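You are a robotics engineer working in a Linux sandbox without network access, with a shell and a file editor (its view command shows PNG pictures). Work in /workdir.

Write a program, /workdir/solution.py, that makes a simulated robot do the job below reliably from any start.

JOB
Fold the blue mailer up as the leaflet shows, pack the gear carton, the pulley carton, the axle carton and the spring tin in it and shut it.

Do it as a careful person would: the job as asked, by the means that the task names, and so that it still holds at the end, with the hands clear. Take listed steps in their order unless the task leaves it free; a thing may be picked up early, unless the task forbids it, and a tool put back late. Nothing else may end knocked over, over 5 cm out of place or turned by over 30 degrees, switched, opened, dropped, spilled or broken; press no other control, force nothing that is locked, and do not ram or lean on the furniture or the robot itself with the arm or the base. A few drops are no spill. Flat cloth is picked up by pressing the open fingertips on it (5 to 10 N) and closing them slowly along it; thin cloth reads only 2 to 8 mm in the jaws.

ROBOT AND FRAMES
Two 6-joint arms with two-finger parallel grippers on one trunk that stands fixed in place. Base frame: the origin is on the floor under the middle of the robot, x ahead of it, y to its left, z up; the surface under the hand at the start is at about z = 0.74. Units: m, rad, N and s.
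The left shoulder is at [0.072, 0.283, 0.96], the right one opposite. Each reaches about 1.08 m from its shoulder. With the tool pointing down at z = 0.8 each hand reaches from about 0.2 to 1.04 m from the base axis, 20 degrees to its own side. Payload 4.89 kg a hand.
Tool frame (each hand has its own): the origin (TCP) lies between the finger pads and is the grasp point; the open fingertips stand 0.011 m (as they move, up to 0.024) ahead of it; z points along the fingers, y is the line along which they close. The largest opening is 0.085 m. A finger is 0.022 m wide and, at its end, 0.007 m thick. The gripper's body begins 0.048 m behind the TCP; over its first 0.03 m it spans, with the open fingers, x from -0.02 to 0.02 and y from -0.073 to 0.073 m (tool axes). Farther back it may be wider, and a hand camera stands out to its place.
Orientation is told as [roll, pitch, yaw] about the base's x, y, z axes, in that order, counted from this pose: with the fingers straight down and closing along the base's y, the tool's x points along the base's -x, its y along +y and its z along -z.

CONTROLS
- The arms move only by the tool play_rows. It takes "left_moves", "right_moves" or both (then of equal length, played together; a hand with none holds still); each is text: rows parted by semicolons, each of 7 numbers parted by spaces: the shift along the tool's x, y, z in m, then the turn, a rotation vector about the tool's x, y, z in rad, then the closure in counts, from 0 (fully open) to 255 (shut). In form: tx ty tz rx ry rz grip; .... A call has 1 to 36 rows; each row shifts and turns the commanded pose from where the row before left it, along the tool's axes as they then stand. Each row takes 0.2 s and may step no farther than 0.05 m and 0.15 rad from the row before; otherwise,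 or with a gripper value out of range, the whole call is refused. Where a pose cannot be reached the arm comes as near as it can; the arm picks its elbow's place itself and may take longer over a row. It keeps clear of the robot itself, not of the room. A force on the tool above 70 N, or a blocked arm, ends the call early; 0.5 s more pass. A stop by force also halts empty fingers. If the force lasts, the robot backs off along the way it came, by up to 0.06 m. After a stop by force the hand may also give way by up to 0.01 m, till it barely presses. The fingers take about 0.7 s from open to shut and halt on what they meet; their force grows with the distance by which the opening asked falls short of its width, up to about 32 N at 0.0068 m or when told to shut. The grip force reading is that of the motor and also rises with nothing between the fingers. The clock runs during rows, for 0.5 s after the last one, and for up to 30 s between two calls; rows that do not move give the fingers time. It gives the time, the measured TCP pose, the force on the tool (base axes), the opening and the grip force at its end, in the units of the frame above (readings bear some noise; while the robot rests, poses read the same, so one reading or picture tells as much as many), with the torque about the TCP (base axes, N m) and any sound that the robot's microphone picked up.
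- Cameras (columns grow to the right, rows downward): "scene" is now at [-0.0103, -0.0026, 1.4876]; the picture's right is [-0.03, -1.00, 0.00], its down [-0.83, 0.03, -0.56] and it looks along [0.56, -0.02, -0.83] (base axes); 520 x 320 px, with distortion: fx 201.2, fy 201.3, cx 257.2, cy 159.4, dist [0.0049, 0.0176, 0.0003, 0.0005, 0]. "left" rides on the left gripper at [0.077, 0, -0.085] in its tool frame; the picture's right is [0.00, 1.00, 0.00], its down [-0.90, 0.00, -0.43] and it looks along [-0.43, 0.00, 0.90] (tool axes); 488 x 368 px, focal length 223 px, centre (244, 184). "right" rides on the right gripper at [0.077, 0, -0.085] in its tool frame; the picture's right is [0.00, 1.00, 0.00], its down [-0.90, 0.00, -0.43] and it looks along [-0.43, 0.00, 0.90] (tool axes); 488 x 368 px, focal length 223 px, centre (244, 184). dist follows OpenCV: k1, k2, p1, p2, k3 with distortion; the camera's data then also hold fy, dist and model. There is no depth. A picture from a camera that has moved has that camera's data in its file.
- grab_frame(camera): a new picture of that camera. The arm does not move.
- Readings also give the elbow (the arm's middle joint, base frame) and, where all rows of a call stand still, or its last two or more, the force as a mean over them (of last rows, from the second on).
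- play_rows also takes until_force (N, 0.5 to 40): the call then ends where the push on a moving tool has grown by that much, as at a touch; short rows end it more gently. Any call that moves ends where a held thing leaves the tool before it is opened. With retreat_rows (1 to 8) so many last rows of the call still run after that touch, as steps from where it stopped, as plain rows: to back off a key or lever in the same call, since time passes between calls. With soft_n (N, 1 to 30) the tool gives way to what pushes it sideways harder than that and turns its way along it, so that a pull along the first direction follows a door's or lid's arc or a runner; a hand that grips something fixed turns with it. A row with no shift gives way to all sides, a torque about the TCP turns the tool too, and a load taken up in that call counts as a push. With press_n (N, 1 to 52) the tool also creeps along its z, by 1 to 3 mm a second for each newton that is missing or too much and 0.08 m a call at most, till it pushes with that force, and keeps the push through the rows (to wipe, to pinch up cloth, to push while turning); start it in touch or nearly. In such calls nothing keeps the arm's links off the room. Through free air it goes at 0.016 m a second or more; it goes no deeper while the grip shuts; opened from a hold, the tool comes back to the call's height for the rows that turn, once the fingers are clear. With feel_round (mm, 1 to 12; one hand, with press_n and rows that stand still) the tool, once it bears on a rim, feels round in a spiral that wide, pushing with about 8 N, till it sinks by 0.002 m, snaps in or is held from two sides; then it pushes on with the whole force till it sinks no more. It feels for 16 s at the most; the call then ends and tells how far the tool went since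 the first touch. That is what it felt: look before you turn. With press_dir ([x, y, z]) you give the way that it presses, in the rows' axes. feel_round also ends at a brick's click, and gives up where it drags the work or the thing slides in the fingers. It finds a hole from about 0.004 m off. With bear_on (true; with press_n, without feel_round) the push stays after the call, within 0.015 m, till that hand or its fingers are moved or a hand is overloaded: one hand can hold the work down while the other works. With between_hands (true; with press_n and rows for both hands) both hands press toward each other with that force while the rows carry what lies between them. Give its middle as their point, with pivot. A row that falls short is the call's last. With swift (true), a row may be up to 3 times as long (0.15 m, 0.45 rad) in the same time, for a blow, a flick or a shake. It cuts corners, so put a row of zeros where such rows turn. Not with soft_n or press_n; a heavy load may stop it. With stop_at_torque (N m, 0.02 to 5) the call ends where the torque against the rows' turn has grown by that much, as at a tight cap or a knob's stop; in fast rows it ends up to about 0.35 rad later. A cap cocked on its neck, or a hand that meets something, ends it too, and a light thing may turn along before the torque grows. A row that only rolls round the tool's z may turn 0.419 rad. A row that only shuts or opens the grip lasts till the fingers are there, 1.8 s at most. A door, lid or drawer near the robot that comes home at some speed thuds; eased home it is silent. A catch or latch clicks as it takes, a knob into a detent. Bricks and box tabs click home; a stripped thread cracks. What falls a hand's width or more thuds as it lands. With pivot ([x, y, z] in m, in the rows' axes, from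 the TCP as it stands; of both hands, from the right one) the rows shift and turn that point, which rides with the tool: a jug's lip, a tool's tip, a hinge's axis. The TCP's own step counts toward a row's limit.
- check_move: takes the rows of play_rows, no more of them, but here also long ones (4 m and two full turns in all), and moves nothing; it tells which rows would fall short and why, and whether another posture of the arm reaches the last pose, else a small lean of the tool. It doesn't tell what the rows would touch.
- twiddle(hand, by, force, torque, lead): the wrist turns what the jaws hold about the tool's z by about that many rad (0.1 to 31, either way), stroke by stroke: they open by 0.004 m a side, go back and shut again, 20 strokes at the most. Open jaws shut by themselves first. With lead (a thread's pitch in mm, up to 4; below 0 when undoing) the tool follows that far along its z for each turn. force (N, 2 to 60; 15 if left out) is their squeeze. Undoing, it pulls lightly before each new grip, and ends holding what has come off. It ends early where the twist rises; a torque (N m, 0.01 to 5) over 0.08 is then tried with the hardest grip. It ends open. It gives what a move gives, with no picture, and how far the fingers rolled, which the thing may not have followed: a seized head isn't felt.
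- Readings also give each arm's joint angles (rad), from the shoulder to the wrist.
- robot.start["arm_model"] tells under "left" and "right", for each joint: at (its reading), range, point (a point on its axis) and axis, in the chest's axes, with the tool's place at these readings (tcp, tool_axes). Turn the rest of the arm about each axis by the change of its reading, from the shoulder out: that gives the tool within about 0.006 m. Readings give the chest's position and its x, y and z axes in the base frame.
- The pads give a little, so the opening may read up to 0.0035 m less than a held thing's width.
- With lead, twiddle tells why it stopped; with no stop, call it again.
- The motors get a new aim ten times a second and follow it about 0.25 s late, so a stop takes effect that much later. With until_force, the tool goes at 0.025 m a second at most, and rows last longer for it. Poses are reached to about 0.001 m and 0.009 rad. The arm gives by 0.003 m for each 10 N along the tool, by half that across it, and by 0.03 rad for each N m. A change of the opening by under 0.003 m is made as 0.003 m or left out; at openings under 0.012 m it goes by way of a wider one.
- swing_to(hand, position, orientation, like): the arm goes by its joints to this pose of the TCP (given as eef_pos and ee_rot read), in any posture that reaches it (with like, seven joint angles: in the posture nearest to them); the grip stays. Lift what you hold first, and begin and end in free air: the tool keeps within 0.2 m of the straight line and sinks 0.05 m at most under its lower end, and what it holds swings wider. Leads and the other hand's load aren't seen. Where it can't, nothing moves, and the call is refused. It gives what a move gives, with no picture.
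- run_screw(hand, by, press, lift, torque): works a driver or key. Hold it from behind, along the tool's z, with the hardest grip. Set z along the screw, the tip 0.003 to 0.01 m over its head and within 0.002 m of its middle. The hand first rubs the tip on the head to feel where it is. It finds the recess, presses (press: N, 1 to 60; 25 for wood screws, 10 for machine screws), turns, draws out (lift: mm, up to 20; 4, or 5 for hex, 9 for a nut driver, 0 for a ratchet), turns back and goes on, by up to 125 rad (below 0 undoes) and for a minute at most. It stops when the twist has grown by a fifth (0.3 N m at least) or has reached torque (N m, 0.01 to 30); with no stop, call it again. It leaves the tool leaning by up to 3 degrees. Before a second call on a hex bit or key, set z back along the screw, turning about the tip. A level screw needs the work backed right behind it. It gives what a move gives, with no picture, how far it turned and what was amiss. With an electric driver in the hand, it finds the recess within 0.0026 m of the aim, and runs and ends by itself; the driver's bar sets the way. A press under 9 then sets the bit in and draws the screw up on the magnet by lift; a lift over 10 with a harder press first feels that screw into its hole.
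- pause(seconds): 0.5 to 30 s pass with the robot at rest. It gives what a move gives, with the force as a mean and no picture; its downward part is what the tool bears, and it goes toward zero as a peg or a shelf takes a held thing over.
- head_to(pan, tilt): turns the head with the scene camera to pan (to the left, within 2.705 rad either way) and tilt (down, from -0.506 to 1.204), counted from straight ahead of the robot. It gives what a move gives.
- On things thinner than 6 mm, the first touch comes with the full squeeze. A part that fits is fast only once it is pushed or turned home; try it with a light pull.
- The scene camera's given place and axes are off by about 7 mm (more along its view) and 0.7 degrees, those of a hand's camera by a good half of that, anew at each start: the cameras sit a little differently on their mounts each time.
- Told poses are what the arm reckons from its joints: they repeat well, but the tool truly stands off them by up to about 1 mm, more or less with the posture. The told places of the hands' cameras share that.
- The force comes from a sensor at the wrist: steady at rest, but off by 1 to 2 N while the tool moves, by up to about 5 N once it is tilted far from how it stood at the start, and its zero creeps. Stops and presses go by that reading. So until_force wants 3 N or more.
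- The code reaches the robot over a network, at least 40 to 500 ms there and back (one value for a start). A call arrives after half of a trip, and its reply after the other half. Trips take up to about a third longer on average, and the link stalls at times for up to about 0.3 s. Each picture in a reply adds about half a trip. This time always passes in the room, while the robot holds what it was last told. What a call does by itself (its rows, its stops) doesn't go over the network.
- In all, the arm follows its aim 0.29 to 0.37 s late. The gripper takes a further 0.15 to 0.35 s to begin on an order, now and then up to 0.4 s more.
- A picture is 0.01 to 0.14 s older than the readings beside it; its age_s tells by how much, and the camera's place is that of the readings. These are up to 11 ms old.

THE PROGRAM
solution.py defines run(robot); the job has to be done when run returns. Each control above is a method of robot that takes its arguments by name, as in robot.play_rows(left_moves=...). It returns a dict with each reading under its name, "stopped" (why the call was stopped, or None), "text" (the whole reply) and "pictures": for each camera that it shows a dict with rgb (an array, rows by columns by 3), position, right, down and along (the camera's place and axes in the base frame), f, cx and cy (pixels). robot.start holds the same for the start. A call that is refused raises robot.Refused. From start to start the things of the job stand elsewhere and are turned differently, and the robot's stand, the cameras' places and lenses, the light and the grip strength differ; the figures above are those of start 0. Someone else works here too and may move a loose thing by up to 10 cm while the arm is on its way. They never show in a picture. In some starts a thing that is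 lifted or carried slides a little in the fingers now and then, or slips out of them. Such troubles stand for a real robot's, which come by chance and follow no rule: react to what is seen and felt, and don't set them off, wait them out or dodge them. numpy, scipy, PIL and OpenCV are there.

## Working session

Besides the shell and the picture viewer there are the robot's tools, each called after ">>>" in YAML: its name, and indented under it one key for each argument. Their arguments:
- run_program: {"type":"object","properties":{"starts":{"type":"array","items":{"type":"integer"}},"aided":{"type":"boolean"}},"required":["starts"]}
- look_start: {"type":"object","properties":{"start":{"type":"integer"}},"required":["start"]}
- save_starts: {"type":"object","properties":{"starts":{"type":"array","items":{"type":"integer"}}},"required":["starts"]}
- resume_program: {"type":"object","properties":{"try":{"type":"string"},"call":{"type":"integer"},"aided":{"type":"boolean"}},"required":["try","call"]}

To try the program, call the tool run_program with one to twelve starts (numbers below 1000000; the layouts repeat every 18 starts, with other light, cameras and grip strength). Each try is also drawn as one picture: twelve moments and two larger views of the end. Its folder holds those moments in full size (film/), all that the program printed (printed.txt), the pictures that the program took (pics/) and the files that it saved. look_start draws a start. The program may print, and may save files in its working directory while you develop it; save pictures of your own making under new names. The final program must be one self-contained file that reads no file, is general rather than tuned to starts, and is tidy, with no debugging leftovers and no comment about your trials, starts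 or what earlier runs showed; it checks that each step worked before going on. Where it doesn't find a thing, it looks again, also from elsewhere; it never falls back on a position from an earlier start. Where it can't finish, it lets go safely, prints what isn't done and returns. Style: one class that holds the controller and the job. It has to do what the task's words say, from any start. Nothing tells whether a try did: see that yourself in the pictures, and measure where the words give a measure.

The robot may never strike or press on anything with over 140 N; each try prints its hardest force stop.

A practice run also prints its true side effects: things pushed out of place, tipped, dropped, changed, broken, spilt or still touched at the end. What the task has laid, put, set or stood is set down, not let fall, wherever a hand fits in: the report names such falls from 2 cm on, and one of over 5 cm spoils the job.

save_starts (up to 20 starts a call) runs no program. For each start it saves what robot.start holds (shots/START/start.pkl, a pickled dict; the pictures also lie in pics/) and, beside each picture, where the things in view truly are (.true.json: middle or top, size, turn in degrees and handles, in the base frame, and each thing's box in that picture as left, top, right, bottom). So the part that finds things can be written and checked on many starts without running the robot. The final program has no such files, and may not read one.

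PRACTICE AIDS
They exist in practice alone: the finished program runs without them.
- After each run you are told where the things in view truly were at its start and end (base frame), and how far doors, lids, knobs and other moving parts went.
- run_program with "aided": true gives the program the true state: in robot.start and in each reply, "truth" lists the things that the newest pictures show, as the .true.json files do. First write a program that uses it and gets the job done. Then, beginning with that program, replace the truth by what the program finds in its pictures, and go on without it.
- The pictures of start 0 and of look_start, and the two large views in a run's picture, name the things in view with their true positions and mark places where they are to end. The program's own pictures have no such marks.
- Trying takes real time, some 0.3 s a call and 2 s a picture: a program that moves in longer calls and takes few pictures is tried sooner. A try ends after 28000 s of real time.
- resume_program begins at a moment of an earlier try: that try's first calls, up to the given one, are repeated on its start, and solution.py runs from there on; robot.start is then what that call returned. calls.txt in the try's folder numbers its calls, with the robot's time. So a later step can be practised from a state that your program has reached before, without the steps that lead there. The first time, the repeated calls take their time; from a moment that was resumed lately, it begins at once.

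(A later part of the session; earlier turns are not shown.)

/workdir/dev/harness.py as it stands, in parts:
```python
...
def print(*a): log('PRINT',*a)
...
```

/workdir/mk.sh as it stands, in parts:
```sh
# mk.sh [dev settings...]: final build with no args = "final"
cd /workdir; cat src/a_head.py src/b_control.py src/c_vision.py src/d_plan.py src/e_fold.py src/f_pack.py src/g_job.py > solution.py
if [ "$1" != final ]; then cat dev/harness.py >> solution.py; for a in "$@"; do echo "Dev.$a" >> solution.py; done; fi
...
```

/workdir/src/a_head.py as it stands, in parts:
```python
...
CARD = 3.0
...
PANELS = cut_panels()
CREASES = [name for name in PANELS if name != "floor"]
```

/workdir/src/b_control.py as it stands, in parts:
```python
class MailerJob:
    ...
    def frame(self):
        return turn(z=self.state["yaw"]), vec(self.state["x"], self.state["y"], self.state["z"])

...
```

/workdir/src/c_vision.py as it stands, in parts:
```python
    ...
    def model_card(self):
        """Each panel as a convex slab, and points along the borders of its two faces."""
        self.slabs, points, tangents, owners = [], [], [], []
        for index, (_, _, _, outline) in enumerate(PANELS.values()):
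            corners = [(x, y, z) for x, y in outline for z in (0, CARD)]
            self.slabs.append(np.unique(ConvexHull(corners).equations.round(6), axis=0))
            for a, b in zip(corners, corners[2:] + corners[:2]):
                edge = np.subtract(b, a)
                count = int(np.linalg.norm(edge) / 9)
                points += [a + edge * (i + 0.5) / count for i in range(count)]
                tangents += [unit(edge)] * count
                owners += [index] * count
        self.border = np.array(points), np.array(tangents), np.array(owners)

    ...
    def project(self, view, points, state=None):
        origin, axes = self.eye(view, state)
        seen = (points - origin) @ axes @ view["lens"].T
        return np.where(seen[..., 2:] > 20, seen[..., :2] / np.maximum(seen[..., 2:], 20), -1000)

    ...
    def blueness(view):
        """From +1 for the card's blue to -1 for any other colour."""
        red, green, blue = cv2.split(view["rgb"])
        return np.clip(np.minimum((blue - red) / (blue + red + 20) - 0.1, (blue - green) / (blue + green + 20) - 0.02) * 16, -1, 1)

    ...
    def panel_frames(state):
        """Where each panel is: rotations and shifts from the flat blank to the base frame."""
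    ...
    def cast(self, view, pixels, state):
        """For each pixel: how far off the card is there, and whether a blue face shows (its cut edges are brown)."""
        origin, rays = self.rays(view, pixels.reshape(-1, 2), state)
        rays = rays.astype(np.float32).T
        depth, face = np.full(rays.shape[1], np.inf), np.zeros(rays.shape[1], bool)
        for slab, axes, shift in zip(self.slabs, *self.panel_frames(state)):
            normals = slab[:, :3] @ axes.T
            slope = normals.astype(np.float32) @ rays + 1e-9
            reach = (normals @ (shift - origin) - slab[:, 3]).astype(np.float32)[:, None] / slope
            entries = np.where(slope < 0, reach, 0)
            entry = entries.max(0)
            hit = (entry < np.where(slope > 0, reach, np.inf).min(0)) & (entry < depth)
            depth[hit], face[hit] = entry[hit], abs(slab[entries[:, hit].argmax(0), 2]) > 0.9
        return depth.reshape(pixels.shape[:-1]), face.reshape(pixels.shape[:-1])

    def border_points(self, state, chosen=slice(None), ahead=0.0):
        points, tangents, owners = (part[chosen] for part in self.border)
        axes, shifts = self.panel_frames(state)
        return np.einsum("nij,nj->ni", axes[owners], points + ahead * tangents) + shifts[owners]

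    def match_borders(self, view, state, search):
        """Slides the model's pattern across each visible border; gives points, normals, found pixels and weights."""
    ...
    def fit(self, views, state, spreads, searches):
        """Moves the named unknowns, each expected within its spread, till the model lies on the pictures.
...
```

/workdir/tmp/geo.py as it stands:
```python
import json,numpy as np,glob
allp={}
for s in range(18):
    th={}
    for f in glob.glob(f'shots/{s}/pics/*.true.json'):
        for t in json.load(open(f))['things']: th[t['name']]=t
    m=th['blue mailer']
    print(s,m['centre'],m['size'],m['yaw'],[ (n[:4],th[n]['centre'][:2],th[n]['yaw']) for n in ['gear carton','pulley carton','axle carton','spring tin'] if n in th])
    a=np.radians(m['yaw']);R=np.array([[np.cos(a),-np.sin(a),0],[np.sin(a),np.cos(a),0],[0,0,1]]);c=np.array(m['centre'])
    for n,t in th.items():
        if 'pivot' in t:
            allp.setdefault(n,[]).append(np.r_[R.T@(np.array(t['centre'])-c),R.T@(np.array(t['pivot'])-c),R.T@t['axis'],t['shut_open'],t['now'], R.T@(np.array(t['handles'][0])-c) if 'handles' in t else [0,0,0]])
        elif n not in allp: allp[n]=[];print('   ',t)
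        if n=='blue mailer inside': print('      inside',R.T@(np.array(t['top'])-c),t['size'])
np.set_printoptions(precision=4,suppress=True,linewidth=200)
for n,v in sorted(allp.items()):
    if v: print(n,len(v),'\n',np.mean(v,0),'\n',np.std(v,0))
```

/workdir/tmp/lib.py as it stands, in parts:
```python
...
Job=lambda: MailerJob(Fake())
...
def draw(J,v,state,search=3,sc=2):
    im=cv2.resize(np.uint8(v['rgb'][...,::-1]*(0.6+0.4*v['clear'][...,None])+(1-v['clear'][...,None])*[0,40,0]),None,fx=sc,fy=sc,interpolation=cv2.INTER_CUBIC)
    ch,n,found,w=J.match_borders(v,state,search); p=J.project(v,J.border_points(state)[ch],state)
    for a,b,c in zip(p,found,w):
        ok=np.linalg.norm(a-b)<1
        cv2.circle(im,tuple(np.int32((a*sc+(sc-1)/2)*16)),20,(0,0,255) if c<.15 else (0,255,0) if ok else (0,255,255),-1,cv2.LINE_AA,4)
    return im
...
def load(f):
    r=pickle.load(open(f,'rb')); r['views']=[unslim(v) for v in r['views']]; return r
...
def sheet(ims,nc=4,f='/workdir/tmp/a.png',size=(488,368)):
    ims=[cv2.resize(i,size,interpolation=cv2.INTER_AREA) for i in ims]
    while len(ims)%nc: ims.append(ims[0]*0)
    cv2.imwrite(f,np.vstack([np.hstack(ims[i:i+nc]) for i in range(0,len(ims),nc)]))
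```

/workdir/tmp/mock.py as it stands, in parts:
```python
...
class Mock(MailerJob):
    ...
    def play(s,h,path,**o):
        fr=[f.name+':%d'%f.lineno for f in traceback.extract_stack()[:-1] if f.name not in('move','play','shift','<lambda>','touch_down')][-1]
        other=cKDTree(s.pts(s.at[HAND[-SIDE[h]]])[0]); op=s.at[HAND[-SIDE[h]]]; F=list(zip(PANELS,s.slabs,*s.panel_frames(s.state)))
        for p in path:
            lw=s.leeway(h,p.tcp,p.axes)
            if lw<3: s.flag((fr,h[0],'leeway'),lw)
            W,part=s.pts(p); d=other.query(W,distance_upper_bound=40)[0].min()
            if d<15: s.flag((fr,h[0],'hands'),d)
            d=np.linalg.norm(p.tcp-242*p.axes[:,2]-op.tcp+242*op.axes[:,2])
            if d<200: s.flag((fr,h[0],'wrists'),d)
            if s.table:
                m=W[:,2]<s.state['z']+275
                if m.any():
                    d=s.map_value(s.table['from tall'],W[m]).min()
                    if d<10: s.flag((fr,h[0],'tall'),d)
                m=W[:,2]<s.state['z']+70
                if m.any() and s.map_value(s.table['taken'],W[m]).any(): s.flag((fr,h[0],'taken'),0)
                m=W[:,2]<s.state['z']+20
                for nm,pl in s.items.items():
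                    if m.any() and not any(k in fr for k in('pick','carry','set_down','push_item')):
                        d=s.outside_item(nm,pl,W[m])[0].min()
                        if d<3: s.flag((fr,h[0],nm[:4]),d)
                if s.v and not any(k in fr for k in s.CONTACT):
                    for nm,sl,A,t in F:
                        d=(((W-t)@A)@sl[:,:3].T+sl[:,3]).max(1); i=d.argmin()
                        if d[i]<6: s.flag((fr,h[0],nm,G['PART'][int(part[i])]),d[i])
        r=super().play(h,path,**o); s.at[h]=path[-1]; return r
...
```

```bash
cd /workdir
grep -E '^TRK|^===' runs/036_start28/log.txt | tail -62 | cut -c1-230; grep -n -B3 -A3 heard runs/036_start28/log.txt | cut -c1-150 | head -40
```

```text
TRK #58 0.2s sh0.74 @ 561 -160 -56 err 0.7 -0.5 -0.2  
TRK #68 0.2s sh0.73 @ 561 -163 -57 err 1.0 -0.6 0.5  
TRK #78 0.2s sh0.74 @ 562 -165 -57 err 0.6 -0.5 0.3  
TRK #89 0.2s sh0.74 @ 562 -166 -57 err 0.7 -0.4 0.1  
TRK #98 0.2s sh0.75 @ 562 -169 -57 err 1.3 0.2 -0.2  
TRK #108 0.2s sh0.73 @ 563 -172 -57 err 0.8 -0.6 0.6  
TRK #117 0.2s sh0.72 @ 563 -172 -57 err 0.8 -0.7 0.5  
TRK #126 0.2s sh0.73 @ 563 -172 -57 err 0.6 -0.7 0.5  
TRK #135 0.2s sh0.74 @ 563 -172 -58 err 0.5 -0.7 0.5  
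TRK #144 0.2s sh0.74 @ 562 -172 -58 err 0.5 -0.7 0.4  
TRK #153 0.2s sh0.72 @ 563 -172 -58 err 0.6 -0.6 0.4  
TRK #162 0.2s sh0.74 @ 563 -172 -58 err 0.7 -0.6 0.4  
TRK #167 0.1s sh0.70 @ 562 -171 -58 err 0.3 -0.2 0.1  
TRK #173 0.1s sh0.68 @ 563 -173 -58 err 0.9 -1.5 0.3  
=== 2 lifting the back wall  call 173 sim 402 real 651 cpu 67 mem 197
TRK #194 0.1s sh0.70 @ 562 -173 -58 err 1.1 -1.1 0.0 back=69 lid=15? 
=== 3 raising the front wall  call 194 sim 452 real 745 cpu 67 mem 197
TRK #213 0.1s sh0.58 @ 566 -170 -57 err 1.4 -1.0 0.1 front=91 back=69 lid=15? lfe=-25 rfe=-25 
=== 4 squaring the back wall  call 213 sim 498 real 828 cpu 67 mem 197
TRK #221 0.1s sh0.55 @ 566 -170 -57 err 1.9 -0.0 -0.1 front=89 back=92 lid=12? lfe=-25 lbe=-18 rfe=-25 rbe=-18? 
=== 5 straightening the lid  call 221 sim 526 real 894 cpu 67 mem 197
TRK #231 0.1s sh0.58 @ 564 -171 -58 err 1.1 -0.2 0.3 front=89 back=87 lfe=-25 lbe=-18 rfe=-25 rbe=-18? 
=== 6 holding for the right ears  call 231 sim 549 real 940 cpu 68 mem 197
TRK #237 0.1s sh0.61 @ 564 -170 -58 err 0.7 0.5 0.2 front=88? back=87? lfe=-25 lbe=-19? rfe=-25 rbe=-18? 
TRK #242 0.1s sh0.61 @ 564 -170 -58 err 0.6 0.6 0.2 front=88? back=87? lfe=-25 lbe=-19? rfe=-25 rbe=-18? 
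TRK #248 0.1s sh0.62 @ 565 -170 -57 err 1.2 -0.2 0.6 front=90 back=86 lfe=-25 lbe=-18 rfe=-24? rbe=-18? 
=== 7 folding the right back ear  call 248 sim 570 real 972 cpu 68 mem 197
TRK #257 0.1s sh0.59 @ 565 -170 -57 err 1.3 -0.5 0.6 front=90 back=84(+2) lfe=-25 lbe=-18 rfe=-24? rbe=90? 
=== 8 folding the right front ear  call 257 sim 596 real 1052 cpu 68 mem 197
TRK #265 0.1s sh0.61 @ 565 -171 -57 err 1.1 -0.6 0.6 front=90 back=84 lfe=-25 lbe=-18 rfe=89 rbe=90? 
=== 9 holding for the left side  call 265 sim 618 real 1114 cpu 69 mem 197
TRK #271 0.1s sh0.59 @ 565 -169 -58 err 0.9 0.6 0.4 front=89? back=85? lfe=-25 lbe=-19? rfe=89 rbe=89 
TRK #276 0.1s sh0.59 @ 565 -169 -58 err 0.9 0.5 0.3 front=89? back=85? lfe=-25 lbe=-19? rfe=89 rbe=89 
TRK #282 0.1s sh0.51 @ 566 -169 -58 err 0.4 0.2 0.3 front=90(-3) back=83 lfe=-25 lbe=-19? rfe=89 rbe=89 
=== 10 folding the left back ear  call 282 sim 640 real 1150 cpu 69 mem 197
TRK #291 0.1s sh0.54 @ 567 -169 -58 err 1.0 -0.1 0.3 front=90(-3) back=85 lfe=-25 lbe=90? rfe=89 rbe=89 
=== 11 folding the left front ear  call 291 sim 664 real 1216 cpu 70 mem 197
TRK #299 0.1s sh0.57 @ 567 -169 -58 err 0.3 0.7 0.4 front=90(-3) back=84 lfe=88 lbe=90? rfe=88 rbe=89 
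=== 12 rolling the left wall  call 299 sim 686 real 1284 cpu 70 mem 197
TRK #335 0.1s sh0.39 @ 568 -169 -58 err 1.2 0.3 0.1 front=90(-3) back=88(-3) lfe=90 lbe=90? low=91? lr=93 liw=86 rfe=88 rbe=89 
=== 13 holding for the right side  call 335 sim 778 real 1514 cpu 70 mem 197
TRK #341 0.1s sh0.48 @ 569 -169 -58 err 1.9 -0.5 0.2 front=89? back=85? lfe=88? lbe=90 low=90 lr=93 liw=86 rfe=88 rbe=89 
TRK #346 0.1s sh0.47 @ 568 -169 -58 err 1.5 -0.2 0.3 front=89? back=86? lfe=88? lbe=90? low=90 lr=93 liw=86 rfe=88 rbe=89 
TRK #352 0.1s sh0.48 @ 568 -169 -58 err 0.7 -0.4 0.2 front=90 back=88(-2) lfe=88? lbe=90? low=90 lr=93 liw=86 rfe=88 rbe=89 
=== 14 rolling the right wall  call 352 sim 799 real 1549 cpu 71 mem 197
TRK #388 0.1s sh0.47 @ 570 -170 -58 err 0.6 -0.3 0.3 front=90 back=89(-3) lfe=88? lbe=90? low=90 lr=93 liw=87 rfe=90 rbe=90? row=88? rr=92? riw=86 
=== 15 folding the right wing  call 388 sim 894 real 1788 cpu 71 mem 197
TRK #404 0.1s sh0.39 @ 568 -168 -57 err 0.8 -0.6 0.4 front=90 back=91(-4) lid=3(-5) lfe=88? lbe=90? low=90 lr=92 liw=87 rfe=90 rbe=90? row=88? rr=92? riw=86 rw=41(+51) BAD lid,rw
TRK #420 0.1s sh0.50 @ 569 -168 -57 err 0.8 -0.2 -0.2 front=90 back=89(-2) lid=-1(+4) lfe=88? lbe=90? low=90 lr=92 liw=87 rfe=90 rbe=90? row=88? rr=92? riw=86 rw=93 
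=== 16 holding for the lid's flaps  call 420 sim 1000 real 2005 cpu 72 mem 197
TRK #426 0.1s sh0.46 @ 570 -168 -57 err 0.9 0.3 0.5 front=89? back=88? lid=-1(+4) lfe=88? lbe=90? low=90 lr=92 liw=87 rfe=90 rbe=90? row=90(-2) rr=93(-2) riw=86 rw=93 
TRK #431 0.1s sh0.47 @ 570 -168 -57 err 1.1 0.1 0.5 front=89? back=88? lid=-1(+4) lfe=88? lbe=90? low=90 lr=92 liw=87 rfe=89? rbe=90? row=90(-2) rr=93(-2) riw=86 rw=93 
TRK #437 0.1s sh0.36 @ 570 -167 -57 err 1.1 1.1 -0.1 front=90 back=89(-2) lid=-1(+4) lfe=88? lbe=90? low=90 lr=92 liw=87 rfe=90 rbe=90? row=90(-2) rr=93(-2) riw=86 rw=93 
=== 17 folding the left wing  call 437 sim 1021 real 2042 cpu 73 mem 197
TRK #453 0.1s sh0.39 @ 572 -168 -57 err 0.8 0.4 -0.3 front=90 back=90 lid=-1(+4) lfe=88? lbe=90? low=91? lr=92 liw=87 lw=92? rfe=90 rbe=90? row=90(-2) rr=93(-2) riw=86 rw=93 
=== 18 creasing the tuck flap  call 453 sim 1068 real 2141 cpu 73 mem 197
TRK #464 0.1s sh0.31 @ 572 -167 -57 err 0.1 0.5 -0.3 front=90 back=89 lid=-28? tuck=51? lfe=88? lbe=90? low=90 lr=92 liw=87 lw=92? rfe=90 rbe=90? row=90(-2) rr=93(-2) riw=86 rw=93 
=== 19 making room for packing  call 464 sim 1096 real 2240 cpu 73 mem 197
TRK #470 0.1s sh0.39 @ 573 -168 -57 err 1.6 0.6 0.5 front=90 back=88? lid=-29? tuck=51 lfe=88? lbe=90? low=90 lr=92 liw=87 lw=92 rfe=90 rbe=90? row=90(-2) rr=93(-2) riw=86 rw=93 
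TRK #480 0.2s sh0.44 @ 615 -134 -49 err 1.0 0.1 0.5 front=90 back=89 lid=-30(+2) tuck=50 lfe=88? lbe=90? low=90 lr=92 liw=87 lw=92 rfe=89? rbe=90? row=88? rr=93(-2) riw=87? rw=92 
TRK #485 0.1s sh0.35 @ 615 -133 -49 err 0.9 0.5 0.4 front=90 back=88? lid=-28? tuck=50? lfe=88? lbe=90? low=90 lr=92 liw=87 lw=92 rfe=89? rbe=90? row=90 rr=93(-2) riw=86 rw=92 
=== 20 packing the gear carton  call 485 sim 1138 real 2314 cpu 76 mem 197
278-#325 roll_side L -104.2 -0.7 13.9 e 0.4 -0.6 -0.2 F 1 -0 0 w30 o -3 -2 18 
279-#326 roll_side L -104.3 0.1 110.1 e 0.3 0.2 0.0 F -0 -0 -0 w30 o -3 -1 16 
280-#327 roll_side L -100.9 -0.4 76.1 e 0.1 -0.3 0.1 F 0 -0 1 w0 o -3 -1 17 
281:   ! heard: click, click
282-#328 touch_down L -101.0 0.1 66.3 e 0.0 0.2 15.3 F 1 1 2 w0 o -3 -2 18 
283-#329 roll_side L -99.7 0.1 64.2 e 1.2 0.1 8.4 F -2 -3 20 w0 o -1 0 19 
284-#330 rise L -100.9 -0.6 110.6 e -1.1 -0.6 -9.4 F 0 -0 0 w0 o -1 -0 17 
--
325-#377 roll_side R 106.5 0.5 18.0 e 1.9 0.5 2.6 F 6 -0 6 w9 o -1 0 28 
326-#378 roll_side R 104.3 0.6 13.9 e -0.2 0.7 -0.2 F 0 0 1 w30 o -1 -1 28 
327-#379 roll_side R 103.4 -0.1 109.7 e -1.2 -0.0 -0.4 F 0 0 0 w30 o -3 -1 30 
328:   ! heard: click, click
329-#380 roll_side R 99.7 0.1 75.8 e -1.3 0.2 -0.2 F -0 0 1 w0 o -3 -1 29 
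330-#381 touch_down R 100.0 0.2 66.9 e -1.0 0.2 15.9 F 0 0 1 w0 o -3 -1 29 
331-#382 roll_side R 99.9 0.4 63.3 e -1.2 0.3 6.9 F -4 -2 20 w0 o -1 -0 29 
```

```bash
cd /workdir && cat > tmp/t1.py <<'EOF'
exec(open('/workdir/tmp/lib.py').read())
cv2.setNumThreads(1)
def terms(J,views,state):
    b=r=n=0
    axes,shifts=J.panel_frames(state)
    for v in views:
        ch,nr,found,w=J.match_borders(v,state,2.5); b+=w.sum(); n+=len(w)
        mask=np.zeros(v['clear'].shape,np.uint8)
        for (*_,o),A,t in zip(PANELS.values(),axes,shifts):
            p=J.project(v,np.array([(x,y,CARD/2) for x,y in o])@A.T+t,state)
            if (p>-1000).all(): cv2.fillConvexPoly(mask,np.int32(p*16),1,shift=4)
        if 'blue' not in v: v['blue']=J.blueness(v)*v['clear']
        d=np.linalg.norm(v['position']-J.frame[1])
        r+=(mask*v['blue']).sum()*(d/v['lens'][0,0])**2/81 * min(1,(350/d))
    return b,n,r
for run in sys.argv[1:]:
  fs=sorted(glob.glob(run+'/trk*.pkl'))
  prev=None
  for f in fs:
    R=load(f); ex=R['args'][0]; J=Job(); J.state=R['after']
    if ex:
        truth={**R['after'],**R['true']}
        for name,views in (('done',R['views']),('notdone',prev['views'])):
            base=R['after'] if name=='done' else prev['after']
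            out=[]
            for fr in (0,.2,.4,.6,.8,.9,1,1.1):
                st={**base,**{k:R['before'][k]+fr*(ex[k]-R['before'][k]) for k in ex}}
                out.append(terms(J,views,st))
            out=np.array(out); out-=out[6 if name=='done' else 0]
            print(R['what'][:24].ljust(24),name[:4],'B',' '.join('%4.0f'%x for x in out[:,0]-.3*out[:,1]),'| R',' '.join('%4.0f'%x for x in out[:,2]))
    prev=R
EOF
python3 tmp/t1.py runs/036_start28 runs/036_start20
```

```text
lifting the back wall    done B  -98  -89  -97  -87  -49  -25    0  -31 | R -356 -253 -171 -137  -82  -47    0  -27
lifting the back wall    notd B    0  -87 -105 -107  -98 -102  -94  -97 | R    0 -180 -259 -295 -307 -315 -321 -335
raising the front wall   done B  -85  -72  -59  -33    1  -23    0   -4 | R -325 -288 -211 -112  -12    2    0   -1
raising the front wall   notd B    0  -39  -93 -100 -117 -138 -137 -143 | R    0  -18  -88 -184 -283 -300 -303 -300
squaring the back wall   done B  -69  -64  -57  -54   -9    1    0  -11 | R -152 -128 -106  -84  -45  -21    0   -8
squaring the back wall   notd B    0   -2  -41  -57  -58  -58  -66  -69 | R    0   -5  -36  -68 -105 -126 -149 -171
straightening the lid    done B  -44  -42  -42  -28   -1    0    0    1 | R  -92  -71  -49  -28   -8    0    0   -6
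straightening the lid    notd B    0   -0  -26  -37  -34  -35  -36  -37 | R    0  -22  -43  -62  -73  -79  -85  -88
folding the right back e done B  -15  -10   -9   -4   -6   -4    0   -0 | R  -40  -34  -19   -5    0    0    0    0
folding the right back e notd B    0   -9  -12  -11  -14  -14  -15  -17 | R    0   -9  -20  -29  -33  -33  -33  -33
folding the right front  done B   -8   -5   -9   -3   -5   -4    0   -3 | R   -6    0    0    0    0    0    0    0
folding the right front  notd B    0   -6  -11   -7   -8   -5   -4   -4 | R    0    2    2    2    2    2    2    2
folding the left back ea done B  -17  -11   -9   -5   -6   -5    0   -1 | R  -41  -35  -19   -5    0    0    0    0
folding the left back ea notd B    0   -9  -11  -11  -13  -14  -15  -16 | R    0  -10  -20  -30  -34  -34  -34  -34
folding the left front e done B   -5   -5   -7   -2   -3   -2    0   -2 | R   -6    0    0    0    0    0    0    0
folding the left front e notd B    0   -2   -4   -2   -2   -1   -1    0 | R    0    6    6    6    6    6    6    6
rolling the left wall    done B  -13   -7  -19    6  -21  -10    0   -5 | R -326 -203 -107  -37   -5   -3    0  -11
rolling the left wall    notd B    0  -38  -56  -54  -79  -63  -53  -60 | R    0 -161 -284 -309 -320 -318 -315 -303
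rolling the right wall   done B  -40  -43  -51  -30  -30  -14    0  -22 | R -339 -218 -125  -42  -11   -6    0  -12
rolling the right wall   notd B    0  -42  -54  -67  -83  -71  -56  -65 | R    0 -190 -291 -318 -328 -327 -327 -317
folding the right wing   done B   -2   -1    3    2   -3   -3    0    2 | R  -30  -28  -19    3    3    1    0   -1
folding the right wing   notd B    0   -0   -4   -9  -17  -17  -17  -17 | R    0   -4  -15  -44  -43  -43  -43  -43
folding the right wing   done B  -19  -10  -18  -16  -16  -11    0   -1 | R  -28   -7   -5   -3   -2   -1    0    1
folding the right wing   notd B    0    1   -7   -6   -5   -5   -3   -2 | R    0   14   19   19   18   17   16   16
folding the left wing    done B  -14  -14  -13  -15  -10   -8    0   -1 | R  -40  -36  -24    0    0    0    0    0
folding the left wing    notd B    0   -0   -3  -11  -11  -12  -11   -9 | R    0   -1  -10  -31  -31  -31  -31  -31
creasing the tuck flap   done B    6   10    7    8   -5   -0    0   -2 | R  -27  -17   -8   -1    0    0    0   -0
creasing the tuck flap   notd B    0   -9  -15  -19  -34  -32  -32  -32 | R    0   -8  -17  -23  -26  -27  -28  -28
lifting the back wall    done B  -87  -59  -73  -45  -16  -10    0  -13 | R -283 -156  -96  -58  -25  -13    0  -30
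lifting the back wall    notd B    0  -77 -103  -93  -79  -84  -82  -78 | R    0 -150 -211 -217 -224 -235 -246 -237
raising the front wall   done B  -99  -87  -71  -30  -18  -38    0  -16 | R -340 -295 -210 -102  -16   -4    0    1
raising the front wall   notd B    0  -29  -83  -84 -106 -118 -122 -123 | R    0  -32 -110 -209 -298 -317 -322 -321
squaring the back wall   done B  -65  -71  -65  -47   -6    3    0   -4 | R -139 -129 -111  -83  -43  -20    0    7
squaring the back wall   notd B    0   -9  -33  -52  -64  -70  -76  -77 | R    0  -15  -43  -72 -105 -123 -142 -164
straightening the lid    done B  -53  -44  -33  -13   -0    0    0    1 | R  -91  -69  -47  -27   -9   -1    0   -6
straightening the lid    notd B    0    3  -24  -36  -43  -47  -48  -49 | R    0  -23  -47  -70  -89  -95 -103 -108
folding the right back e done B  -24  -17  -13   -4   -7   -5    0    1 | R  -46  -39  -22   -7   -1   -1    0    1
folding the right back e notd B    0   -9  -11   -7  -14  -15  -16  -17 | R    0  -11  -21  -30  -33  -33  -34  -35
folding the right front  done B   -4   -4   -6   -3   -5   -4    0   -2 | R   -6    0    0    0    0    0    0    0
folding the right front  notd B    0  -10  -12  -10  -13  -11  -10   -9 | R    0    2    2    2    2    2    2    2
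folding the left back ea done B  -19  -13  -10   -6   -8   -5    0   -0 | R  -50  -43  -25   -8   -1   -0    0    0
folding the left back ea notd B    0   -8  -10  -10  -13  -12  -14  -14 | R    0   -9  -22  -34  -41  -42  -42  -42
folding the left front e done B   -1    3    1   -1   -4   -3    0   -2 | R   -5    0    0    0    0    0    0    0
folding the left front e notd B    0   -8  -10  -13  -16  -15  -14  -14 | R    0    1    1    1    1    1    1    1
rolling the left wall    done B  -45  -39  -51  -23  -34  -10    0  -24 | R -405 -250 -133  -53  -13   -6    0  -15
rolling the left wall    notd B    0  -51  -69  -72  -89  -76  -60  -77 | R    0 -205 -356 -390 -404 -403 -400 -384
rolling the right wall   done B  -80  -81  -97  -83  -58  -35    0  -23 | R -352 -234 -131  -55  -16   -9    0  -11
rolling the right wall   notd B    0  -49  -77  -87  -98  -81  -63  -66 | R    0 -186 -308 -336 -348 -348 -348 -338
folding the right wing   done B  -23  -23  -28  -28  -15  -16    0   -4 | R  -59  -57  -41   -9   -5   -3    0    0
folding the right wing   notd B    0    3   -4  -13  -21  -22  -24  -24 | R    0   -5  -19  -50  -50  -50  -51  -52
folding the left wing    done B  -15  -13  -12  -17   -8   -1    0   -2 | R  -72  -66  -43   -8   -2    0    0    0
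folding the left wing    notd B    0   -2   -7  -13  -19  -20  -26  -27 | R    0   -5  -33  -76  -81  -83  -83  -83
creasing the tuck flap   done B    0   -1   -1   -6   -4    2    0   -2 | R -104  -75  -53  -32  -12   -5    0    1
creasing the tuck flap   notd B    0   -6  -17  -31  -42  -42  -45  -45 | R    0   -9  -27  -51  -71  -80  -87  -94
```

```bash
cd /workdir && cat > tmp/t2.py <<'EOF'
exec(open('/workdir/tmp/lib.py').read())
ims=[]
for a in sys.argv[1:]:
    d,n,c=a.split(':'); R=load(glob.glob(f'runs/{d}/trk{int(n):04d}.pkl')[0]); J=Job(); J.state=R['after']
    st={**R['after'],**{k:v for k,v in R['true'].items() if k in CREASES and abs(v-R['after'][k])>5}}
    for k in c: ims.append(draw(J,R['views']['slr'.index(k)],st))
sheet(ims,2,size=(800,604))
EOF
python3 tmp/t2.py 036_start28:291:l 036_start28:299:l 036_start28:404:r 036_start28:464:l
```

```text
(no output)
```

View /workdir/tmp/a.png

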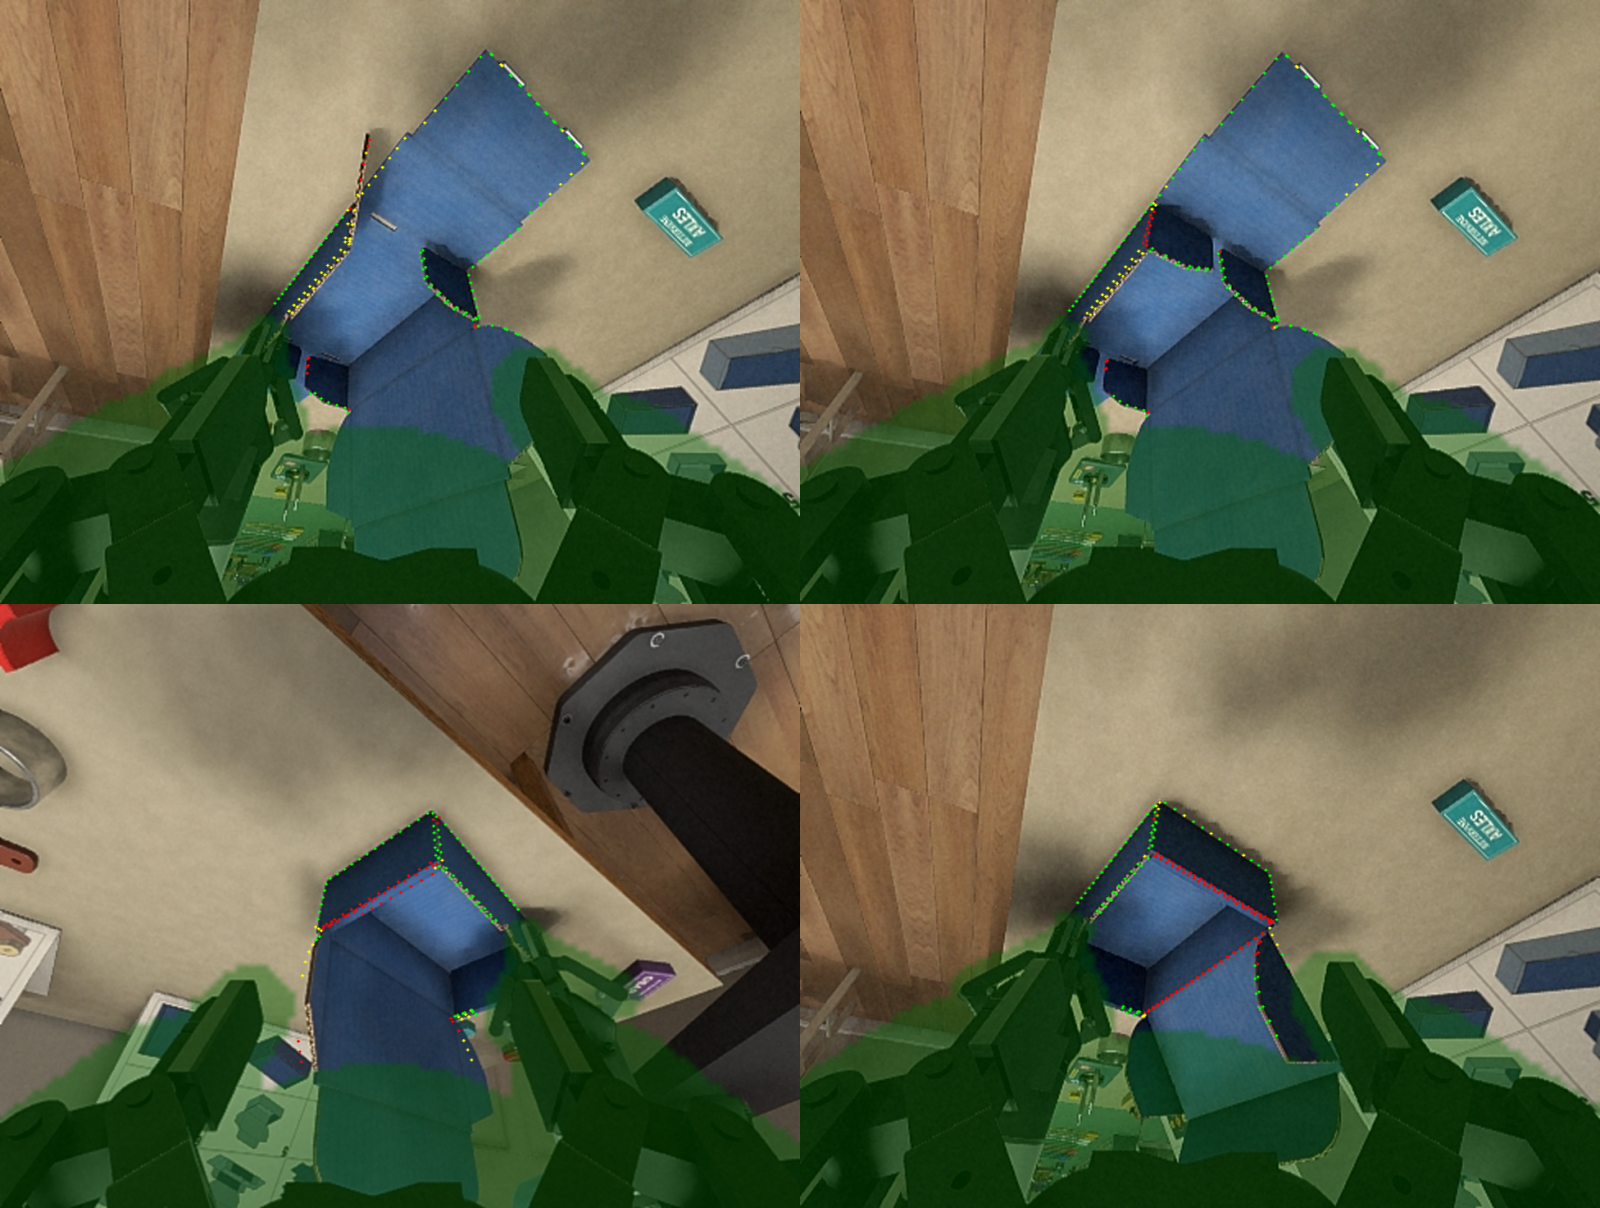

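```bash
cd /workdir && python3 - <<'EOF'
import re
p='src/c_vision.py'; s=open(p).read()
s=s.replace('''        """Each panel as a convex slab, and points along the borders of its two faces."""
        self.slabs, points, tangents, owners = [], [], [], []
        for index, (_, _, _, outline) in enumerate(PANELS.values()):
            corners = [(x, y, z) for x, y in outline for z in (0, CARD)]
            self.slabs.append(np.unique(ConvexHull(corners).equations.round(6), axis=0))
''','''        """Each panel as a convex slab (its planes, and which of them are blue), and points along the borders of its faces."""
        self.slabs, points, tangents, owners = [], [], [], []
        for index, (name, (*_, outline)) in enumerate(PANELS.items()):
            corners = [(x, y, z) for x, y in outline for z in (0, CARD)]
            planes = np.unique(ConvexHull(corners).equations.round(6), axis=0)
            blue = abs(planes[:, 2]) > 0.9
            for parent, point, axis, _ in (PANELS[other] for other in CREASES if name in (other, PANELS[other][0])):
                blue |= (abs(planes[:, :2] @ point + planes[:, 3]) < 0.1) & (abs(planes[:, :2] @ axis) < 1e-3)
            self.slabs.append((planes, blue))
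''')
s=s.replace("for parent, point, axis, _ in (PANELS[other]","for _, point, axis, _ in (PANELS[other]")
s=s.replace('''        for slab, axes, shift in zip(self.slabs, *self.panel_frames(state)):
            normals = slab[:, :3] @ axes.T''','''        for (planes, blue), axes, shift in zip(self.slabs, *self.panel_frames(state)):
            normals = planes[:, :3] @ axes.T''')
s=s.replace("(normals @ (shift - origin) - slab[:, 3])","(normals @ (shift - origin) - planes[:, 3])")
s=s.replace("entry[hit], abs(slab[entries[:, hit].argmax(0), 2]) > 0.9","entry[hit], blue[entries[:, hit].argmax(0)]")
s=s.replace("whether a blue face shows (its cut edges are brown)","whether it is blue (its cut edges are brown)")
open(p,'w').write(s)
EOF
sed -i 's/F=list(zip(PANELS,s.slabs,/F=list(zip(PANELS,[x[0] for x in s.slabs],/' tmp/mock.py
cat > tmp/t1.py <<'EOF'
exec(open('/workdir/tmp/lib.py').read())
cv2.setNumThreads(1)
def terms(J,views,state):
    b=r=n=0
    axes,shifts=J.panel_frames(state)
    for v in views:
        ch,nr,found,w=J.match_borders(v,state,2); p=J.project(v,J.border_points(state)[ch],state)
        b+=(w/(1+(np.linalg.norm(p-found,axis=1)/1.2)**2)).sum(); n+=len(w)
        mask=np.zeros(v['clear'].shape,np.uint8)
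        for (*_,o),A,t in zip(PANELS.values(),axes,shifts):
            p=J.project(v,np.array([(x,y,CARD/2) for x,y in o])@A.T+t,state)
            if (p>-1000).all(): cv2.fillConvexPoly(mask,np.int32(p*16),1,shift=4)
        if 'blue' not in v: v['blue']=J.blueness(v)*v['clear']
        d=np.linalg.norm(v['position']-J.frame[1])
        r+=(mask*v['blue']).sum()*(d/v['lens'][0,0])**2/81 * min(1,(350/d))
    return b,n,r
for run in sys.argv[1:]:
  fs=sorted(glob.glob(run+'/trk*.pkl'))
  prev=None
  for f in fs:
    R=load(f); ex=R['args'][0]; J=Job(); J.state=R['after']
    if ex and any(k in R['what'] for k in('ear','wing','tuck','roll')):
        truth={**R['after'],**R['true']}
        for name,views in (('done',R['views']),('notdone',prev['views'])):
            base=R['before'] if name=='done' else prev['after']
            out=[]; ang=[]
            for fr in (0,.17,.33,.5,.67,.83,1):
                st={**base,**{k:R['before'][k]+fr*(ex[k]-R['before'][k]) for k in ex}}
                st=J.fit(views,st,{"x": 8, "y": 8, "yaw": 3, **{k: 8 if k in ex else 2.5 for k in CREASES}},(8,5,3,2))[0]
                out.append(terms(J,views,st)); ang.append(st[list(ex)[0]])
            out=np.array(out); out-=out[-1 if name=='done' else 0]
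            print(R['what'][8:26].ljust(18),name[:4],'B',' '.join('%4.0f'%x for x in out[:,0]-.15*out[:,1]),'| R',' '.join('%4.0f'%x for x in out[:,2]),'|',' '.join('%3.0f'%x for x in ang))
    prev=R
EOF
(python3 tmp/t1.py runs/036_start28 > tmp/o1.txt & python3 tmp/t1.py runs/036_start20 > tmp/o2.txt; wait); cat tmp/o1.txt tmp/o2.txt
```

```text
the right back ear done B  -11  -12  -11   -9   -4   -6    0 | R  -42  -38  -28  -10   -2   -0    0 | -19   1  14  40  53  72  89
the right back ear notd B    0  -13  -22  -21  -21  -22  -22 | R    0   -9  -13  -21  -29  -29  -29 | -18 -10  17  34  54  73  89
the right front ea done B  -14   -2   -7   -7   -4   -3    0 | R   -5   -1   -0   -0   -0   -0    0 | -21  -4  13  32  52  69  89
the right front ea notd B    0   -7  -10  -10   -8   -7   -7 | R    0  -13  -12  -13  -13  -13  -13 | -23  -3  13  32  52  70  89
the left back ear  done B  -10  -12  -10   -8   -3   -6    0 | R  -40  -36  -25   -8   -1   -0    0 | -19  -0  14  39  53  71  90
the left back ear  notd B    0   -7  -19  -17  -16  -18  -19 | R    0    0  -14  -25  -33  -34  -34 | -18 -10  15  37  54  73  89
the left front ear done B   -6   -4   -6   -5   -4   -3    0 | R   -5   -0   -0    0   -0   -0    0 | -26  -4  13  32  52  70  89
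the left front ear notd B    0   -7   -8   -8   -6   -5   -6 | R    0    4    3    3    3    3    3 | -24  -3  13  32  52  68  89
the left wall      done B  -21  -18  -22   -3  -11   -1    0 | R -330 -241 -112  -36  -28   -1    0 |  -2  14  28  55  56  89  90
the left wall      notd B    0  -13  -41  -48  -43  -43  -44 | R    0   -3 -253 -300 -322 -323 -318 |  -1  -3  28  44  58  74  90
the right wall     done B  -41  -42  -43  -26  -23   -1    0 | R -336 -249 -137  -19  -16   -1    0 |   0  15  30  61  61  87  89
the right wall     notd B    0    0  -30  -56  -57  -54  -54 | R    0   -5 -218 -287 -327 -326 -325 |   0  -4  15  35  59  74  93
the right wing     done B    2    3   17   11    0    0    0 | R  -23  -21   14   13   12   13    0 |   0  16  39  41  62  77  92
the right wing     notd B    0   -7  -10  -12  -16  -16  -18 | R    0   -3  -14  -31  -51  -51  -50 |  -0  15  30  44  62  77  92
the right wing     done B   -8   -8   -8  -14  -13   -0    0 | R  -12  -11  -12   -4   -2   -0    0 |  52  52  52  67  83  91  92
the right wing     notd B    0   -3   -2  -13  -14  -14  -13 | R    0   -1    8  -10   -9  -10  -14 |  40  42  45  65  75  84  92
the left wing      done B  -11  -12  -12   -5  -10   -9    0 | R  -40  -38  -27   -4    0   -0    0 |  -1  15  32  51  62  77  91
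the left wing      notd B    0    1   -2   -2   -7   -7   -7 | R    0   -0   -6  -16  -30  -30  -30 |  -2  14  30  44  62  77  92
 the tuck flap     done B   -6   -5   -6   -3   -2   -0    0 | R  -34  -12   -7   -2    1    1    0 |   9  -4  -8 -14 -24 -27 -29
 the tuck flap     notd B    0    1    1    2  -19  -19  -19 | R    0   -0   -1   -0  -24  -26  -27 |  -0  -1  -2  -2 -19 -24 -30
the right back ear done B  -20  -19  -19  -13   -7  -11    0 | R  -44  -40  -27  -12   -1   -3    0 | -15   4  22  41  55  72  91
the right back ear notd B    0   -7  -20  -20  -19  -20  -21 | R    0   -0  -18  -27  -34  -34  -35 | -15 -11  19  37  56  74  88
the right front ea done B   -5   -1   -5   -5   -4   -3    0 | R   -3    1   -0   -0   -0    0    0 | -11  -3  18  36  54  71  89
the right front ea notd B    0  -13  -16  -16  -15  -14  -15 | R    0    2    1    1    1    1    1 | -18  -3  18  36  54  71  89
the left back ear  done B  -10  -11   -9   -5   -2   -6    0 | R  -50  -45  -25  -14   -3   -0    0 | -16   2  24  39  55  71  90
the left back ear  notd B    0  -10  -16  -15  -14  -16  -18 | R    0   -1  -18  -32  -42  -43  -43 | -15  -8  17  41  58  73  89
the left front ear done B   -6    1   -5   -4   -3   -3    0 | R   -3    0    0    0    0    0    0 | -11  -3  17  36  54  71  89
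the left front ear notd B    0  -11  -14  -14  -13  -13  -13 | R    0    0    2    2    2    2    2 | -18  -3  17  36  54  68  89
the left wall      done B  -38  -34  -38  -23  -20   -2    0 | R -408 -298 -140  -42  -30    0    0 |  -1  14  30  57  60  89  90
the left wall      notd B    0  -13  -49  -57  -54  -54  -58 | R    0   -3 -278 -380 -407 -405 -401 |  -2  -3  21  46  61  72  90
the right wall     done B  -48  -48  -53  -45  -44   -2    0 | R -355 -269 -143  -43  -37    0    0 |  -1  14  30  57  58  90  90
the right wall     notd B    0  -12  -55  -78  -70  -66  -58 | R    0   -7 -227 -312 -345 -343 -344 |  -1  -5  19  42  61  94  97
the right wing     done B  -22  -24  -23  -15  -21   10    0 | R  -59  -59  -48  -12   -9   -0    0 |  -1  15  30  52  62  90  94
the right wing     notd B    0   -1  -11  -15  -22  -22  -23 | R    0    1   -5  -25  -48  -48  -50 |  -1  10  24  43  62  77  92
the left wing      done B  -11  -11  -10   -3  -12   -0    0 | R  -76  -71  -58  -13   -8   -1    0 |  -1  15  30  52  62  90  93
the left wing      notd B    0   -9  -15  -17  -21  -22  -25 | R    0    0  -17  -47  -76  -80  -81 |  -2  13  29  44  62  76  92
 the tuck flap     done B  -15  -12  -11  -12  -10   -1    0 | R  -86  -79  -64  -40   -4   -2    0 |  -3  -6  -9 -15 -28 -29 -31
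 the tuck flap     notd B    0    9   15   -5  -15  -16  -19 | R    0    3    3   -0  -26  -39  -68 |  -2  -4  -5  -7 -15 -18 -25
```

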